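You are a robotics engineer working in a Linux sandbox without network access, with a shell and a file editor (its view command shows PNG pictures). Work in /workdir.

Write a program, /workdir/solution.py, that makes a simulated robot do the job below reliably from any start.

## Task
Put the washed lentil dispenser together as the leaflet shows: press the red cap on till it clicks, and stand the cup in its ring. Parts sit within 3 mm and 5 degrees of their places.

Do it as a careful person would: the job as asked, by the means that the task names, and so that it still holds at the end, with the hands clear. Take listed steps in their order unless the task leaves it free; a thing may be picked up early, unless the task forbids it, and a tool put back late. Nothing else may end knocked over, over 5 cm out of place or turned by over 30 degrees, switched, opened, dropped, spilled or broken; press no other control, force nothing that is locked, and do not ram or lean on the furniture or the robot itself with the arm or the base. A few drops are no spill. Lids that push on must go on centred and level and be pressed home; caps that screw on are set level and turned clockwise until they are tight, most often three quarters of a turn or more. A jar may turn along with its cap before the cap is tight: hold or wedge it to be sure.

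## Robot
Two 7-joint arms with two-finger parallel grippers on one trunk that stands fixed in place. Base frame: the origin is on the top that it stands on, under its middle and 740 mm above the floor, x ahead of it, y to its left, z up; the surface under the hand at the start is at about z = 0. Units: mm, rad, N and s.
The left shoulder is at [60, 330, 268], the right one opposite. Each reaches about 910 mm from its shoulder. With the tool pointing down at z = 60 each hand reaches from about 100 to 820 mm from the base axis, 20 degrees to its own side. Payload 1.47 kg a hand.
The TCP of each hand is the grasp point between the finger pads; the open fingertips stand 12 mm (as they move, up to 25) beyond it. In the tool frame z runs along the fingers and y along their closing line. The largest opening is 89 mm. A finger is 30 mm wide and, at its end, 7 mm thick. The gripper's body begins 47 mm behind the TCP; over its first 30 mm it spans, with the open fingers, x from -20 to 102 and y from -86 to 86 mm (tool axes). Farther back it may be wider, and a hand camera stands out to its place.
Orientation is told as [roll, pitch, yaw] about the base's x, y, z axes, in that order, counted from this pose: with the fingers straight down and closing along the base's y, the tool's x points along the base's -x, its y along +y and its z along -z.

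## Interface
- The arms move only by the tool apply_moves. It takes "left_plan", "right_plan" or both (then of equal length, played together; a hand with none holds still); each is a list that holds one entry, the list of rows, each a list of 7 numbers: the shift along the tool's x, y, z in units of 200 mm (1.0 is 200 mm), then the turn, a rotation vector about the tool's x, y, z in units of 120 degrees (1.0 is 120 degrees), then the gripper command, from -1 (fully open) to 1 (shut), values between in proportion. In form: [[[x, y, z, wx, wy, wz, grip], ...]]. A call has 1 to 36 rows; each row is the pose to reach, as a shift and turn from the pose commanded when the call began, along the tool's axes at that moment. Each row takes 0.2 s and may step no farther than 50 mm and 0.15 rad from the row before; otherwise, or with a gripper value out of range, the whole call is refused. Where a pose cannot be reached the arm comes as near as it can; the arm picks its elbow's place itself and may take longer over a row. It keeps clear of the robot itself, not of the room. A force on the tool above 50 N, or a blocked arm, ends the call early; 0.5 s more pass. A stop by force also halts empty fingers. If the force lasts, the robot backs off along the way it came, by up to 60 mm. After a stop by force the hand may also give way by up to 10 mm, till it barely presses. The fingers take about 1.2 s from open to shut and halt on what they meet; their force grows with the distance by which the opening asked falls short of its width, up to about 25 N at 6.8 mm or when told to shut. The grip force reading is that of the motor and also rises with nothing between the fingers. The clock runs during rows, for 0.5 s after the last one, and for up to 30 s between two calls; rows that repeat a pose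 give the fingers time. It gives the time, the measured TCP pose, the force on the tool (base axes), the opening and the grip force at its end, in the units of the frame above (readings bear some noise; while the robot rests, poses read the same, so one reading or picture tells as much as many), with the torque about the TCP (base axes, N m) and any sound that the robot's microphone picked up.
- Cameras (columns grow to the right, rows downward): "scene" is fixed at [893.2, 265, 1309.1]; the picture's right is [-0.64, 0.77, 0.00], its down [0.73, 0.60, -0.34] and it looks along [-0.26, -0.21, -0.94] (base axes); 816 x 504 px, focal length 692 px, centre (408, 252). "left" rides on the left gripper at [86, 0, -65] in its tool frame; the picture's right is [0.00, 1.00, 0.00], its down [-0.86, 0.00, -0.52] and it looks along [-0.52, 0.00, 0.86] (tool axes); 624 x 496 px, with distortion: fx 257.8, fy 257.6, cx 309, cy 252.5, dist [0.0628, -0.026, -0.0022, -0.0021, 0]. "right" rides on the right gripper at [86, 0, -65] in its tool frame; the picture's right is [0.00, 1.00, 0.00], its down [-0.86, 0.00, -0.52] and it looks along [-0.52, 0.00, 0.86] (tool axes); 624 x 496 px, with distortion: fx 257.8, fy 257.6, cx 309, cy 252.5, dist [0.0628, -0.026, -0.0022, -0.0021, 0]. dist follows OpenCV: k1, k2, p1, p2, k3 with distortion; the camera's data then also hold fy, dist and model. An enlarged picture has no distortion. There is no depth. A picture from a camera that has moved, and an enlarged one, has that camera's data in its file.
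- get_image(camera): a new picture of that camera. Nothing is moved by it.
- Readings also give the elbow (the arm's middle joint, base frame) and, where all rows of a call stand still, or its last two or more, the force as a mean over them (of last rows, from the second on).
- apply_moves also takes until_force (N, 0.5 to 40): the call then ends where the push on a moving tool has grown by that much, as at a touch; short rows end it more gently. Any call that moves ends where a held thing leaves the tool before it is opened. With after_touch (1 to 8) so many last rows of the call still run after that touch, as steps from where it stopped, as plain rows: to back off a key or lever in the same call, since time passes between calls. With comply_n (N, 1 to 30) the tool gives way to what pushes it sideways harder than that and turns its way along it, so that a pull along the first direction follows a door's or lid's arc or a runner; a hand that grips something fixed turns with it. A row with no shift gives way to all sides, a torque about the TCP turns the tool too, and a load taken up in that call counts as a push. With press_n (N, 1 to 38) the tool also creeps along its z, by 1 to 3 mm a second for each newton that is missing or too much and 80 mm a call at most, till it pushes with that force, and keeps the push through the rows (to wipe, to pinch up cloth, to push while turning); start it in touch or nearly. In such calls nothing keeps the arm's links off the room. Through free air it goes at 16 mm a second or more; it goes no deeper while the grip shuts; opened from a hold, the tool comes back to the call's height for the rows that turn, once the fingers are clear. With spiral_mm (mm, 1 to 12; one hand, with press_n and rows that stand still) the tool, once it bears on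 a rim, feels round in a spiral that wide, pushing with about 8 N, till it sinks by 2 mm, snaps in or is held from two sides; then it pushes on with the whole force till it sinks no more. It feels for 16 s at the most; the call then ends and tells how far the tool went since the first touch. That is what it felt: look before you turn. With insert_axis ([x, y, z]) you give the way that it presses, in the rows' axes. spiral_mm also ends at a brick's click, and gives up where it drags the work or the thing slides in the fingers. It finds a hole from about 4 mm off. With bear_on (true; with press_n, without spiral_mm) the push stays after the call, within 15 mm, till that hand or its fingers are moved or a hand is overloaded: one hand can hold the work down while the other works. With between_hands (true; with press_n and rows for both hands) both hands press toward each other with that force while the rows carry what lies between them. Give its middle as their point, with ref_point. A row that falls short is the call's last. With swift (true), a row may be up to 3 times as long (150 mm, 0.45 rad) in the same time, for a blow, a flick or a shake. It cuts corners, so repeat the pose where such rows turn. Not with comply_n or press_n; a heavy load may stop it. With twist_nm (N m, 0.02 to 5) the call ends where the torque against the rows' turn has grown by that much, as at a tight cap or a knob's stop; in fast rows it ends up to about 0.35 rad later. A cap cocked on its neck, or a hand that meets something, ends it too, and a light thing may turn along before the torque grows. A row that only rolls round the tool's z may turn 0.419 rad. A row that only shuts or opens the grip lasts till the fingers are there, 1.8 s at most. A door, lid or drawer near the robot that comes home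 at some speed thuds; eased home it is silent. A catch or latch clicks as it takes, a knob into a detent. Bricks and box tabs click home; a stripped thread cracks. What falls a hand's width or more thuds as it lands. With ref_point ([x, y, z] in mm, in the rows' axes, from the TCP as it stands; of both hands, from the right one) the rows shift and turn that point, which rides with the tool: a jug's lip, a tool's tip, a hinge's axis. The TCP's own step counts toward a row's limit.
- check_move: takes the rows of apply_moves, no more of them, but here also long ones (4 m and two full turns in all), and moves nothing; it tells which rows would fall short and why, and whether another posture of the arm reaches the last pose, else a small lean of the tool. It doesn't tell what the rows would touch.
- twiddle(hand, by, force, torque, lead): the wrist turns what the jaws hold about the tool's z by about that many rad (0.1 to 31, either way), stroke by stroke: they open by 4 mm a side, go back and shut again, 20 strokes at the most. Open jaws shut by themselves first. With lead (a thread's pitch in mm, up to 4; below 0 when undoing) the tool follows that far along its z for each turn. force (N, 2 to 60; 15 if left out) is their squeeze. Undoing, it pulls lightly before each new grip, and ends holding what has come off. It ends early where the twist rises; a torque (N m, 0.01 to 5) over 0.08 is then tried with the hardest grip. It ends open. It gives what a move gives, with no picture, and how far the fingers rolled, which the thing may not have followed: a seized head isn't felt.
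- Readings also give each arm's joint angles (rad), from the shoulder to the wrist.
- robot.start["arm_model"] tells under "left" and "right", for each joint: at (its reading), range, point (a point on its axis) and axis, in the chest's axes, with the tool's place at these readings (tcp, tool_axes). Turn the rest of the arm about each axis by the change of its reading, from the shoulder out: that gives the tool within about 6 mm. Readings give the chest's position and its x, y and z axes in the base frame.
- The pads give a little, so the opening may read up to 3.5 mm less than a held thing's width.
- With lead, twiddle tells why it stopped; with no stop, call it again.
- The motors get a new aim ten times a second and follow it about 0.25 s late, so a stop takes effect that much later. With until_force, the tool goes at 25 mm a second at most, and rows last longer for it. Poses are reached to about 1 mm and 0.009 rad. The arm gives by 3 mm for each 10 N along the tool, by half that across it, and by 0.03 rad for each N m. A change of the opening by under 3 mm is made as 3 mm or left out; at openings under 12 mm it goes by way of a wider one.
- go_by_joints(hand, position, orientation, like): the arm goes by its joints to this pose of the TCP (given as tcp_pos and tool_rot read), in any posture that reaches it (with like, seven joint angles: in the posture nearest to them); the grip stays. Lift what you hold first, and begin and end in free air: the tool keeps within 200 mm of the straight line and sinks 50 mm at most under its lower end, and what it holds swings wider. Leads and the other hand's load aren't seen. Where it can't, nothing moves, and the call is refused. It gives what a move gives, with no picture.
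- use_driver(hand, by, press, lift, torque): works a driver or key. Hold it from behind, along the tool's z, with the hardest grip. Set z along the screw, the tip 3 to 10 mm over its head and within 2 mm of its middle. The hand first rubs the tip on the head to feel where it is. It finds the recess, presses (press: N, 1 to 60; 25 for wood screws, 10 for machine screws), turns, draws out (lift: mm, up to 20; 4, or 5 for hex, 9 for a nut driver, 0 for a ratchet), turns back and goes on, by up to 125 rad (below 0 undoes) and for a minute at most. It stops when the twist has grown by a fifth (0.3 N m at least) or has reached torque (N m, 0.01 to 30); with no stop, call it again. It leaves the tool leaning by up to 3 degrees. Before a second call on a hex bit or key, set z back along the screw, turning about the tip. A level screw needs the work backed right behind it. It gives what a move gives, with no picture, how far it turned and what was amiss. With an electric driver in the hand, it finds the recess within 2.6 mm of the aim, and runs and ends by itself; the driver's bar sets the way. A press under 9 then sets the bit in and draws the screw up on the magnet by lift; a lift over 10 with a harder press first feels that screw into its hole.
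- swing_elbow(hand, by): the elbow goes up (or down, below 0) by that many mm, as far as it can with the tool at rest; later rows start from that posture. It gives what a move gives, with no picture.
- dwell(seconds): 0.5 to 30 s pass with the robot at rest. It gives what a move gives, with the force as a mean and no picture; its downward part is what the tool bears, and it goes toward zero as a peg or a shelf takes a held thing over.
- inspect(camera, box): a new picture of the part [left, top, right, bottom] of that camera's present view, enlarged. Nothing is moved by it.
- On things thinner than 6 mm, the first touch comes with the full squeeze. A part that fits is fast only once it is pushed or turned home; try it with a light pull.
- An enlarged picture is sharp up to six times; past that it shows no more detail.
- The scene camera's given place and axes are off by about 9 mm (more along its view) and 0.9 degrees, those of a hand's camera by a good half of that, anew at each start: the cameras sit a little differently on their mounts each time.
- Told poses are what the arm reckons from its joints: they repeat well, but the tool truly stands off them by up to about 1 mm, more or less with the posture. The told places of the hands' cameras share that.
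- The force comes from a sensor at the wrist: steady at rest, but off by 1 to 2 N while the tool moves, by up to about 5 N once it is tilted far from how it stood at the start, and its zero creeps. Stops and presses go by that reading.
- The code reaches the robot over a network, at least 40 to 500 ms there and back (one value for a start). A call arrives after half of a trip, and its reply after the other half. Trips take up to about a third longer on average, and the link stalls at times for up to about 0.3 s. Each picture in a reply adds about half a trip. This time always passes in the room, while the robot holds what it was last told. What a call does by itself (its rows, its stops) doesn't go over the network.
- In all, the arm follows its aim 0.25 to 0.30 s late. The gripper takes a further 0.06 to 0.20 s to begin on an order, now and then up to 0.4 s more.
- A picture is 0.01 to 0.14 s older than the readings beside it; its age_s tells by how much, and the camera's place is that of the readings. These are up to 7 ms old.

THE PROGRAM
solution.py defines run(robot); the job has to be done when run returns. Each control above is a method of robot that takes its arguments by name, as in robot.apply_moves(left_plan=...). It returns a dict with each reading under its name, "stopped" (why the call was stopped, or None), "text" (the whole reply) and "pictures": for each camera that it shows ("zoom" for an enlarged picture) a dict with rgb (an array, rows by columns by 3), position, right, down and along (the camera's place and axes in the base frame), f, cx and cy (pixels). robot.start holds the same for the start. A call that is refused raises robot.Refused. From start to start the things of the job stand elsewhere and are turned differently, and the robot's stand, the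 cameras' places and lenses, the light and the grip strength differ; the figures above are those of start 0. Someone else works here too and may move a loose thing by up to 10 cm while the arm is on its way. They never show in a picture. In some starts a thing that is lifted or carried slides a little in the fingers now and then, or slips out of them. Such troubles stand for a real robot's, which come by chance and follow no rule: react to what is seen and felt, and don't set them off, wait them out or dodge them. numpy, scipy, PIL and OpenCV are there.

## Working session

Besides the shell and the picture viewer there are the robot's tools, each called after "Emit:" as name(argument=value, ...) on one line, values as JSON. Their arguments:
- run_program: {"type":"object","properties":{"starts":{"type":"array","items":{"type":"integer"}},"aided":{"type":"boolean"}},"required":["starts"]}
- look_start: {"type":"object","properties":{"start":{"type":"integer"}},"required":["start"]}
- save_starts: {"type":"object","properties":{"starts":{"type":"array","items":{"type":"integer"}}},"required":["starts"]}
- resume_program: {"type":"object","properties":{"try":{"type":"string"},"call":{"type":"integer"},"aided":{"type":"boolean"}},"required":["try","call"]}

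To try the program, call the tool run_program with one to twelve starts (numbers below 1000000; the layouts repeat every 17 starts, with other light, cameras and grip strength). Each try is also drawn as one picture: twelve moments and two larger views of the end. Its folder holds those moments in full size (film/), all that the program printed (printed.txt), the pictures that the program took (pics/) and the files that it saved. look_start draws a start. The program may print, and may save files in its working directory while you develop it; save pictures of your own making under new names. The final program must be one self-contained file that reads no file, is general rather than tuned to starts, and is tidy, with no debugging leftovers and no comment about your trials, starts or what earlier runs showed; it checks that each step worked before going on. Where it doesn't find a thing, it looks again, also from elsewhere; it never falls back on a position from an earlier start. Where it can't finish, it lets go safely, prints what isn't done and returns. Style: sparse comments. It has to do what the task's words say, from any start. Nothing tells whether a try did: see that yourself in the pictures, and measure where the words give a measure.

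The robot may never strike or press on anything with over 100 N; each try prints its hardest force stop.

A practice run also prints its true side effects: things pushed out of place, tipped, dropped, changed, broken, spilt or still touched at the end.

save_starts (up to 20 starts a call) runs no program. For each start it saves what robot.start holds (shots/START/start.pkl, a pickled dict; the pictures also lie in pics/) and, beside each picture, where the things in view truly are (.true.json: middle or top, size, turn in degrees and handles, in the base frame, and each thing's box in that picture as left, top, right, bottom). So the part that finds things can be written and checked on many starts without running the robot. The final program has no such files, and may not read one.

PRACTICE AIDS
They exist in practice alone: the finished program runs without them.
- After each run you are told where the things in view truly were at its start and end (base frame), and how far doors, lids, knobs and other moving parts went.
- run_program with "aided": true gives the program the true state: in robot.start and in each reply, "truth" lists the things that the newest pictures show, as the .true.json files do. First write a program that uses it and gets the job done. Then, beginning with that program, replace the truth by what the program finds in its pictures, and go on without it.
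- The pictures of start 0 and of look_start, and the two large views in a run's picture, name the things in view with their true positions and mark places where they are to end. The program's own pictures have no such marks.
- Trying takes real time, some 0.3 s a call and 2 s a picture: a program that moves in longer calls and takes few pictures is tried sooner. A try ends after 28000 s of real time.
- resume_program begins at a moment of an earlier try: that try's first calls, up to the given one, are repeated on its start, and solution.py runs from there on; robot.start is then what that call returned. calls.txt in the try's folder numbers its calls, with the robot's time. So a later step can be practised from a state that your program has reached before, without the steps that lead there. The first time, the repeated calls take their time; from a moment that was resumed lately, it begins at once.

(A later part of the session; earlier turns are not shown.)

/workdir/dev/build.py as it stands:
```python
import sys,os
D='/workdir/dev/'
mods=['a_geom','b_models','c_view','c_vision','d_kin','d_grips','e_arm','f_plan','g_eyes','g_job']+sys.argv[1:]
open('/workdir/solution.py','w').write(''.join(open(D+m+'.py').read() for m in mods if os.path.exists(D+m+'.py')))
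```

Emit:
run_program(starts=[119,120,121,122,123,124,125,126,127], aided=true)

```text
start 119: the program ran to its end; ended at 976 s after 707 calls; force stops 0; side effects: none; picture: runs/051_start119/film.png
truly, at the start (base frame, mm): dispenser stand middle [485.0, -23.0, 52.0], turned 115.0 degrees; drip tray middle [606.0, -351.0, 20.0], turned -104.0 degrees; wheel housing middle [453.0, 195.0, 49.0], turned 87.0 degrees; paddle wheel middle [460.0, 295.0, 39.0], turned -3.0 degrees; knob axle middle [543.0, 268.0, 28.0], turned 88.0 degrees; lentil hopper middle [373.0, -331.0, 54.0], turned -80.0 degrees; stone sieve middle [394.0, -216.0, 20.0], turned -84.0 degrees; hopper lid middle [586.0, -237.0, 24.0], turned 89.0 degrees; portion cup middle [655.0, 170.0, 34.0], turned -6.0 degrees; axle cap middle [582.0, 179.0, 20.0], turned 178.0 degrees; dispenser leaflet middle [194.0, 27.0, 133.0], turned 82.0 degrees; wheel board middle [528.0, 271.0, 20.0], turned 87.0 degrees; hopper board middle [525.0, -306.0, 5.0], turned 89.0 degrees
truly, at the end (base frame, mm): dispenser stand middle [485.0, -23.0, 52.0], turned 115.0 degrees; drip tray middle [493.0, -20.0, 25.0], turned 115.0 degrees; wheel housing middle [483.0, -24.0, 129.0], turned -65.0 degrees; paddle wheel middle [483.0, -24.0, 137.0], turned 25.0 degrees; knob axle middle [481.0, -19.0, 136.0], turned 24.0 degrees; lentil hopper middle [482.0, -25.0, 205.0], turned 115.0 degrees; stone sieve middle [481.0, -24.0, 244.0], turned 115.0 degrees; hopper lid middle [482.0, -24.0, 263.0], turned 25.0 degrees; portion cup middle [506.0, -14.0, 43.0], turned 115.0 degrees; axle cap middle [499.0, -58.0, 136.0], turned 24.0 degrees; hopper board middle [525.0, -306.0, 5.0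], turned 89.0 degrees; wheel board middle [526.0, 270.0, 20.0], turned 87.0 degrees; teal t-shirt middle [287.0, -604.0, 40.0], its own corners (two of the hem, then the upper outer ends) [[226.0, -630.0, 5.0], [277.0, -583.0, 5.0], [394.0, -616.0, 5.0], [311.0, -644.0, 5.0]], the middle of its top edge [303.0, -623.0, 83.0], 17% lying open; clothes basket middle [305.0, -592.0, 45.0], turned 90.0 degrees
707 9 The dispenser is put together.
calls 707 clock 975.8 cpu 162

start 120: the program ran to its end; ended at 1037 s after 694 calls; force stops 0; side effects: none; picture: runs/051_start120/film.png
truly, at the start (base frame, mm): dispenser stand middle [453.0, 51.0, 52.0], turned -31.0 degrees; drip tray middle [607.0, -340.0, 20.0], turned 40.0 degrees; wheel housing middle [455.0, 240.0, 49.0], turned 90.0 degrees; paddle wheel middle [456.0, 340.0, 39.0], turned 0.0 degrees; knob axle middle [540.0, 318.0, 28.0], turned 93.0 degrees; lentil hopper middle [388.0, -339.0, 55.0], turned 18.0 degrees; stone sieve middle [631.0, -114.0, 20.0], turned 101.0 degrees; hopper lid middle [647.0, 83.0, 15.0], turned -140.0 degrees; portion cup middle [491.0, 500.0, 25.0], turned -15.0 degrees; axle cap middle [584.0, 231.0, 20.0], turned -179.0 degrees; dispenser leaflet middle [209.0, 18.0, 133.0], turned 85.0 degrees; hopper board middle [504.0, -231.0, 5.0], turned 96.0 degrees; wheel board middle [525.0, 320.0, 20.0], turned 90.0 degrees
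truly, at the end (base frame, mm): dispenser stand middle [453.0, 51.0, 52.0], turned -31.0 degrees; drip tray middle [449.0, 43.0, 25.0], turned -31.0 degrees; wheel housing middle [454.0, 53.0, 129.0], turned -31.0 degrees; paddle wheel middle [454.0, 52.0, 137.0], turned -120.0 degrees; knob axle middle [458.0, 50.0, 136.0], turned -122.0 degrees; lentil hopper middle [454.0, 53.0, 205.0], turned 149.0 degrees; stone sieve middle [454.0, 52.0, 244.0], turned 149.0 degrees; hopper lid middle [454.0, 51.0, 263.0], turned 149.0 degrees; portion cup middle [442.0, 32.0, 43.0], turned -31.0 degrees; axle cap middle [422.0, 71.0, 136.0], turned -121.0 degrees; teal t-shirt middle [287.0, -554.0, 40.0], its own corners (two of the hem, then the upper outer ends) [[226.0, -580.0, 5.0], [277.0, -533.0, 5.0], [393.0, -566.0, 5.0], [311.0, -594.0, 5.0]], the middle of its top edge [302.0, -573.0, 83.0], 17% lying open; clothes basket middle [305.0, -542.0, 45.0], turned 90.0 degrees; wheel board middle [525.0, 320.0, 20.0], turned 90.0 degrees; hopper board middle [504.0, -231.0, 5.0], turned 96.0 degrees
694 9 The dispenser is put together.
calls 694 clock 1036.8 cpu 120

start 121: the program ran to its end; ended at 1041 s after 773 calls; force stops 0; side effects: none; picture: runs/051_start121/film.png
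truly, at the start (base frame, mm): dispenser stand middle [451.0, -66.0, 52.0], turned 48.0 degrees; drip tray middle [657.0, -510.0, 19.0], turned 161.0 degrees; wheel housing middle [448.0, 142.0, 49.0], turned 90.0 degrees; paddle wheel middle [449.0, 242.0, 39.0], turned 0.0 degrees; knob axle middle [533.0, 219.0, 28.0], turned 92.0 degrees; lentil hopper middle [353.0, -447.0, 53.0], turned -134.0 degrees; stone sieve middle [385.0, -313.0, 20.0], turned 101.0 degrees; hopper lid middle [642.0, -28.0, 15.0], turned 96.0 degrees; portion cup middle [651.0, 208.0, 34.0], turned 133.0 degrees; axle cap middle [577.0, 132.0, 20.0], turned -179.0 degrees; dispenser leaflet middle [165.0, -40.0, 133.0], turned 92.0 degrees; wheel board middle [518.0, 221.0, 20.0], turned 90.0 degrees; hopper board middle [513.0, -378.0, 5.0], turned 90.0 degrees
truly, at the end (base frame, mm): dispenser stand middle [451.0, -66.0, 52.0], turned 48.0 degrees; drip tray middle [458.0, -72.0, 25.0], turned 48.0 degrees; wheel housing middle [449.0, -65.0, 129.0], turned 48.0 degrees; paddle wheel middle [449.0, -65.0, 137.0], turned -42.0 degrees; knob axle middle [453.0, -62.0, 136.0], turned -43.0 degrees; lentil hopper middle [448.0, -65.0, 205.0], turned 48.0 degrees; stone sieve middle [447.0, -65.0, 244.0], turned -132.0 degrees; hopper lid middle [448.0, -65.0, 263.0], turned -132.0 degrees; portion cup middle [468.0, -81.0, 43.0], turned 48.0 degrees; axle cap middle [424.0, -93.0, 136.0], turned -43.0 degrees; hopper board middle [513.0, -378.0, 5.0], turned 90.0 degrees; wheel board middle [518.0, 222.0, 20.0], turned 90.0 degrees
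528 6 Setback: the right arm was stopped: stopped (right hand): the held thing left the tool; th
719 8 Setback: the cup has slid in the fingers.
773 9 The dispenser is put together.
calls 773 clock 1040.9 cpu 183

start 122: the program ran to its end; ended at 1031 s after 765 calls; force stops 0; side effects: none; picture: runs/051_start122/film.png
truly, at the start (base frame, mm): dispenser stand middle [515.0, -96.0, 52.0], turned -180.0 degrees; drip tray middle [607.0, -402.0, 20.0], turned -43.0 degrees; wheel housing middle [456.0, 131.0, 49.0], turned 88.0 degrees; paddle wheel middle [460.0, 231.0, 39.0], turned -2.0 degrees; knob axle middle [544.0, 206.0, 28.0], turned 90.0 degrees; lentil hopper middle [421.0, -444.0, 55.0], turned 167.0 degrees; stone sieve middle [402.0, -281.0, 20.0], turned -157.0 degrees; hopper lid middle [673.0, -218.0, 24.0], turned -102.0 degrees; portion cup middle [479.0, 385.0, 17.0], turned -167.0 degrees; axle cap middle [585.0, 117.0, 20.0], turned 178.0 degrees; wheel board middle [529.0, 209.0, 20.0], turned 88.0 degrees; dispenser leaflet middle [195.0, -35.0, 133.0], turned 87.0 degrees; hopper board middle [539.0, -357.0, 5.0], turned 92.0 degrees
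truly, at the end (base frame, mm): dispenser stand middle [515.0, -96.0, 52.0], turned -180.0 degrees; drip tray middle [514.0, -87.0, 25.0], turned -179.0 degrees; wheel housing middle [515.0, -98.0, 129.0], turned 0.0 degrees; paddle wheel middle [515.0, -98.0, 137.0], turned 90.0 degrees; knob axle middle [509.0, -98.0, 136.0], turned 89.0 degrees; lentil hopper middle [515.0, -99.0, 205.0], turned -180.0 degrees; stone sieve middle [514.0, -99.0, 244.0], turned -179.0 degrees; hopper lid middle [513.0, -99.0, 263.0], turned 1.0 degrees; portion cup middle [515.0, -73.0, 43.0], turned -179.0 degrees; axle cap middle [552.0, -98.0, 136.0], turned 90.0 degrees; hopper board middle [539.0, -357.0, 5.0], turned 92.0 degrees
551 8 Setback: the cup is not where it should be.
765 9 The dispenser is put together.
calls 765 clock 1031.1 cpu 154

start 123: the program ran to its end; ended at 1070 s after 776 calls; force stops 0; side effects: none; picture: runs/051_start123/film.png
truly, at the start (base frame, mm): dispenser stand middle [548.0, -44.0, 52.0], turned 66.0 degrees; drip tray middle [555.0, -513.0, 19.0], turned -46.0 degrees; wheel housing middle [463.0, 149.0, 49.0], turned 89.0 degrees; paddle wheel middle [465.0, 249.0, 39.0], turned -1.0 degrees; knob axle middle [549.0, 225.0, 28.0], turned 92.0 degrees; lentil hopper middle [392.0, -452.0, 53.0], turned -76.0 degrees; stone sieve middle [428.0, -300.0, 20.0], turned -144.0 degrees; hopper lid middle [662.0, -252.0, 24.0], turned -87.0 degrees; portion cup middle [522.0, 352.0, 34.0], turned -109.0 degrees; axle cap middle [592.0, 138.0, 20.0], turned 180.0 degrees; dispenser leaflet middle [208.0, -33.0, 133.0], turned 93.0 degrees; wheel board middle [534.0, 228.0, 20.0], turned 89.0 degrees; hopper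 board middle [549.0, -373.0, 5.0], turned 90.0 degrees
truly, at the end (base frame, mm): dispenser stand middle [548.0, -44.0, 52.0], turned 66.0 degrees; drip tray middle [557.0, -49.0, 25.0], turned 65.0 degrees; wheel housing middle [545.0, -44.0, 129.0], turned 66.0 degrees; paddle wheel middle [545.0, -44.0, 137.0], turned -25.0 degrees; knob axle middle [547.0, -39.0, 136.0], turned -25.0 degrees; lentil hopper middle [544.0, -44.0, 205.0], turned -114.0 degrees; hopper lid middle [544.0, -44.0, 263.0], turned 66.0 degrees; portion cup middle [569.0, -53.0, 43.0], turned 65.0 degrees; axle cap middle [529.0, -78.0, 136.0], turned 157.0 degrees; hopper board middle [549.0, -373.0, 5.0], turned 90.0 degrees; wheel board middle [533.0, 228.0, 20.0], turned 89.0 degrees
776 9 The dispenser is put together.
calls 776 clock 1069.6 cpu 160

start 124: the program ran to its end; ended at 1018 s after 659 calls; force stops 0; side effects: none; picture: runs/051_start124/film.png
truly, at the start (base frame, mm): dispenser stand middle [482.0, 11.0, 52.0], turned 87.0 degrees; drip tray middle [652.0, -218.0, 20.0], turned 18.0 degrees; wheel housing middle [448.0, 182.0, 49.0], turned 92.0 degrees; paddle wheel middle [445.0, 282.0, 39.0], turned 2.0 degrees; knob axle middle [530.0, 262.0, 28.0], turned 95.0 degrees; lentil hopper middle [373.0, -375.0, 53.0], turned 132.0 degrees; stone sieve middle [401.0, -143.0, 18.0], turned 149.0 degrees; hopper lid middle [654.0, -72.0, 15.0], turned -3.0 degrees; portion cup middle [456.0, 344.0, 34.0], turned 90.0 degrees; axle cap middle [577.0, 177.0, 20.0], turned -177.0 degrees; dispenser leaflet middle [183.0, -12.0, 133.0], turned 92.0 degrees; wheel board middle [515.0, 264.0, 20.0], turned 92.0 degrees; hopper board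 middle [528.0, -284.0, 5.0], turned 92.0 degrees
truly, at the end (base frame, mm): dispenser stand middle [482.0, 11.0, 52.0], turned 87.0 degrees; drip tray middle [492.0, 11.0, 25.0], turned 88.0 degrees; wheel housing middle [480.0, 11.0, 129.0], turned -93.0 degrees; paddle wheel middle [479.0, 11.0, 137.0], turned -3.0 degrees; knob axle middle [479.0, 16.0, 136.0], turned -4.0 degrees; lentil hopper middle [479.0, 11.0, 205.0], turned 87.0 degrees; stone sieve middle [480.0, 11.0, 244.0], turned -93.0 degrees; hopper lid middle [480.0, 11.0, 263.0], turned -93.0 degrees; portion cup middle [503.0, 10.0, 43.0], turned 87.0 degrees; axle cap middle [477.0, -26.0, 136.0], turned -3.0 degrees; wheel board middle [513.0, 263.0, 20.0], turned 92.0 degrees; hopper board middle [528.0, -284.0, 5.0], turned 92.0 degrees; teal t-shirt middle [287.0, -604.0, 40.0], its own corners (two of the hem, then the upper outer ends) [[226.0, -630.0, 5.0], [277.0, -583.0, 5.0], [394.0, -616.0, 5.0], [311.0, -644.0, 5.0]], the middle of its top edge [303.0, -623.0, 83.0], 17% lying open
659 9 The dispenser is put together.
calls 659 clock 1018.3 cpu 161

start 125: the program ran to its end; ended at 1421 s after 828 calls; force stops 0; side effects: none; picture: runs/051_start125/film.png
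truly, at the start (base frame, mm): dispenser stand middle [392.0, -36.0, 52.0], turned -138.0 degrees; drip tray middle [596.0, -463.0, 19.0], turned 3.0 degrees; wheel housing middle [409.0, 183.0, 49.0], turned 88.0 degrees; paddle wheel middle [413.0, 283.0, 39.0], turned -2.0 degrees; knob axle middle [497.0, 258.0, 28.0], turned 90.0 degrees; lentil hopper middle [414.0, -398.0, 55.0], turned 91.0 degrees; stone sieve middle [389.0, -285.0, 20.0], turned -3.0 degrees; hopper lid middle [631.0, -258.0, 24.0], turned 83.0 degrees; portion cup middle [585.0, 312.0, 34.0], turned 83.0 degrees; axle cap middle [538.0, 169.0, 20.0], turned 179.0 degrees; hopper board middle [488.0, -322.0, 5.0], turned 91.0 degrees; wheel board middle [482.0, 260.0, 20.0], turned 88.0 degrees; dispenser leaflet middle [162.0, -26.0, 133.0], turned 91.0 degrees
truly, at the end (base frame, mm): dispenser stand middle [392.0, -36.0, 52.0], turned -138.0 degrees; drip tray middle [386.0, -30.0, 25.0], turned -138.0 degrees; wheel housing middle [394.0, -38.0, 129.0], turned 43.0 degrees; paddle wheel middle [394.0, -38.0, 137.0], turned -47.0 degrees; knob axle middle [391.0, -42.0, 136.0], turned -46.0 degrees; lentil hopper middle [394.0, -39.0, 205.0], turned 42.0 degrees; stone sieve middle [394.0, -38.0, 244.0], turned 42.0 degrees; hopper lid middle [395.0, -38.0, 263.0], turned 132.0 degrees; portion cup middle [379.0, -19.0, 43.0], turned -138.0 degrees; axle cap middle [422.0, -13.0, 136.0], turned 130.0 degrees; hopper board middle [488.0, -322.0, 5.0], turned 91.0 degrees; wheel board middle [482.0, 260.0, 20.0], turned 88.0 degrees
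475 5 Setback: the hopper is not where it should be.
828 9 The dispenser is put together.
calls 828 clock 1420.6 cpu 185

start 126: the program ran to its end; ended at 1298 s after 879 calls; force stops 0; side effects: none; picture: runs/051_start126/film.png
truly, at the start (base frame, mm): dispenser stand middle [512.0, -74.0, 52.0], turned -143.0 degrees; drip tray middle [579.0, -462.0, 20.0], turned -94.0 degrees; wheel housing middle [445.0, 130.0, 49.0], turned 91.0 degrees; paddle wheel middle [445.0, 230.0, 39.0], turned 1.0 degrees; knob axle middle [529.0, 209.0, 28.0], turned 92.0 degrees; lentil hopper middle [445.0, -417.0, 55.0], turned 7.0 degrees; stone sieve middle [402.0, -270.0, 19.0], turned -46.0 degrees; hopper lid middle [619.0, -335.0, 24.0], turned 100.0 degrees; portion cup middle [669.0, 366.0, 22.0], turned 168.0 degrees; axle cap middle [574.0, 123.0, 20.0], turned -179.0 degrees; dispenser leaflet middle [203.0, -44.0, 133.0], turned 90.0 degrees; wheel board middle [514.0, 211.0, 20.0], turned 91.0 degrees; hopper board middle [543.0, -366.0, 5.0], turned 89.0 degrees
truly, at the end (base frame, mm): dispenser stand middle [512.0, -74.0, 52.0], turned -143.0 degrees; drip tray middle [507.0, -67.0, 25.0], turned -143.0 degrees; wheel housing middle [513.0, -77.0, 129.0], turned 36.0 degrees; paddle wheel middle [514.0, -77.0, 137.0], turned -53.0 degrees; knob axle middle [509.0, -80.0, 136.0], turned -53.0 degrees; lentil hopper middle [513.0, -77.0, 205.0], turned 36.0 degrees; stone sieve middle [513.0, -76.0, 244.0], turned 35.0 degrees; hopper lid middle [513.0, -75.0, 263.0], turned 125.0 degrees; portion cup middle [497.0, -56.0, 43.0], turned -143.0 degrees; axle cap middle [543.0, -55.0, 136.0], turned 126.0 degrees;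 hopper board middle [543.0, -366.0, 5.0], turned 89.0 degrees; wheel board middle [511.0, 211.0, 20.0], turned 91.0 degrees
153 0 Setback: the right hand fell short: stopped in row 6 (right hand): the held thing left the
743 8 Setback: the cup has slid in the fingers.
756 8 Setback: the cup has slid in the fingers.
879 9 The dispenser is put together.
calls 879 clock 1298.1 cpu 168

start 127: the program ran to its end; ended at 1142 s after 819 calls; force stops 0; side effects: none; picture: runs/051_start127/film.png
truly, at the start (base frame, mm): dispenser stand middle [542.0, 36.0, 52.0], turned 42.0 degrees; drip tray middle [626.0, -439.0, 17.0], turned 48.0 degrees; wheel housing middle [466.0, 237.0, 49.0], turned 98.0 degrees; paddle wheel middle [452.0, 336.0, 39.0], turned 8.0 degrees; knob axle middle [539.0, 326.0, 28.0], turned 101.0 degrees; lentil hopper middle [369.0, -361.0, 52.0], turned 18.0 degrees; stone sieve middle [428.0, -210.0, 20.0], turned 50.0 degrees; hopper lid middle [648.0, -284.0, 24.0], turned 143.0 degrees; portion cup middle [698.0, 300.0, 25.0], turned -53.0 degrees; axle cap middle [595.0, 246.0, 20.0], turned -171.0 degrees; dispenser leaflet middle [185.0, -27.0, 133.0], turned 93.0 degrees; wheel board middle [523.0, 326.0, 20.0], turned 98.0 degrees; hopper board middle [525.0, -264.0, 5.0], turned 86.0 degrees
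truly, at the end (base frame, mm): dispenser stand middle [542.0, 36.0, 52.0], turned 42.0 degrees; drip tray middle [548.0, 29.0, 25.0], turned 42.0 degrees; wheel housing middle [540.0, 38.0, 129.0], turned 42.0 degrees; paddle wheel middle [540.0, 38.0, 137.0], turned -48.0 degrees; knob axle middle [544.0, 41.0, 136.0], turned -49.0 degrees; lentil hopper middle [540.0, 38.0, 205.0], turned -138.0 degrees; stone sieve middle [539.0, 37.0, 244.0], turned 42.0 degrees; hopper lid middle [540.0, 37.0, 263.0], turned 132.0 degrees; portion cup middle [557.0, 18.0, 43.0], turned 42.0 degrees; axle cap middle [512.0, 13.0, 136.0], turned -48.0 degrees; teal t-shirt middle [287.0, -554.0, 40.0], its own corners (two of the hem, then the upper outer ends) [[226.0, -580.0, 5.0], [277.0, -533.0, 5.0], [393.0, -566.0, 5.0], [311.0, -594.0, 5.0]], the middle of its top edge [302.0, -573.0, 83.0], 17% lying open; clothes basket middle [305.0, -542.0, 45.0], turned 90.0 degrees; wheel board middle [524.0, 326.0, 20.0], turned 98.0 degrees; hopper board middle [525.0, -264.0, 5.0], turned 86.0 degrees
697 8 Setback: the cup is not where it should be.
819 9 The dispenser is put together.
calls 819 clock 1142.4 cpu 181
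```

```bash
cd /workdir/dev && python build.py && python t_unused.py | grep -v "name _"; wc -l /workdir/solution.py; grep -n "x_log\|log(\|truth\|open(\|imwrite\|pickle" /workdir/solution.py | head; md5sum /workdir/solution.py; grep TRUE /workdir/runs/051_*/log.txt | head -30
```

```text
2102 /workdir/solution.py
547:        logs = np.log(cv2.GaussianBlur(self.rgb, (0, 0), 1.2) + 0.02)
d4b35517e704d3cd3ab8b9fd12c989e1  /workdir/solution.py
/workdir/runs/051_start119/log.txt:707 TRUE tray -0.7,0.1,0.3 housing -0.1,-0.5,0 wheel -0.1,-0.5,0 axle 0.2,-0.8,-1 cap -0.6,-0.6,-1 hopper -0.5,0.9,0 sieve 0.8,1.3,0.5 lid 0.4,0.4,0 cup -0.7,-0.4,0
/workdir/runs/051_start120/log.txt:694 TRUE tray 0.7,-0.3,0.3 housing -0.2,-0.5,0 wheel 0.3,-1.3,0 axle -0.3,-1,-1 cap 0.1,-1.5,-1 hopper -0.2,-0.5,0 sieve 0.3,-1.3,0.5 lid 0.9,-2.2,0 cup 0.4,0.5,0
/workdir/runs/051_start121/log.txt:773 TRUE tray 0.2,-0.6,0.3 housing -0.6,-0.5,0 wheel -0.6,-0.5,0 axle -0.8,-1.5,-1 cap -1.1,-0.7,-1 hopper -1.3,0.2,0 sieve -1.9,0.9,0.5 lid -1.3,0.2,0 cup 0.2,-0.3,0
/workdir/runs/051_start122/log.txt:765 TRUE tray 1,-0.4,0.3 housing 0,-0.7,0 wheel 0,-0.7,0 axle 0.9,-0.7,-1 cap 0,-0.7,-1 hopper 0,0.3,0 sieve 1,0.3,0.5 lid 2,0.3,0 cup 0,-0.6,0
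/workdir/runs/051_start123/log.txt:776 TRUE tray -0.9,-1.7,0.3 housing -1.2,0,0 wheel -1.2,0,0 axle -0.9,0.2,-1 cap -1.8,0.8,-1 hopper -1.6,1,0 sieve -2.5,0.5,0.5 lid -1.6,1,0 cup 0.3,-0.4,0
/workdir/runs/051_start124/log.txt:659 TRUE tray 0.5,-1.4,0.3 housing -0.1,-0.7,0 wheel -0.2,0.3,0 axle -0.3,0.6,-1 cap -0.2,0.4,-1 hopper -0.2,0.3,0 sieve -0.1,-0.7,0.5 lid -0.1,-0.7,0 cup 0.1,1.4,0
/workdir/runs/051_start125/log.txt:828 TRUE tray 0.4,0.1,0.3 housing -0.1,0.1,0 wheel -0.1,0.1,0 axle -0.3,1.1,-1 cap -0.7,0.3,-1 hopper 0.5,0.9,0 sieve -0.1,0.1,0.5 lid -0.9,0.8,0 cup -1.7,1.1,0
/workdir/runs/051_start126/log.txt:879 TRUE tray -0.2,0,0.3 housing 1,0.3,0 wheel 0.2,0.9,0 axle 0.9,0.3,-1 cap 0.8,0.8,-1 hopper 1,0.3,0 sieve 0.4,-0.5,0.5 lid -0.2,-1.3,0 cup 1.1,-1,0
/workdir/runs/051_start127/log.txt:819 TRUE tray -0.2,-0.6,0.3 housing -0.1,0.1,0 wheel -0.1,0.1,0 axle -0.3,-0.3,-1 cap -0.7,0.3,-1 hopper -0.1,0.1,0 sieve -1.6,0.1,0.5 lid -0.8,-0.6,0 cup -0.9,-1,0
```

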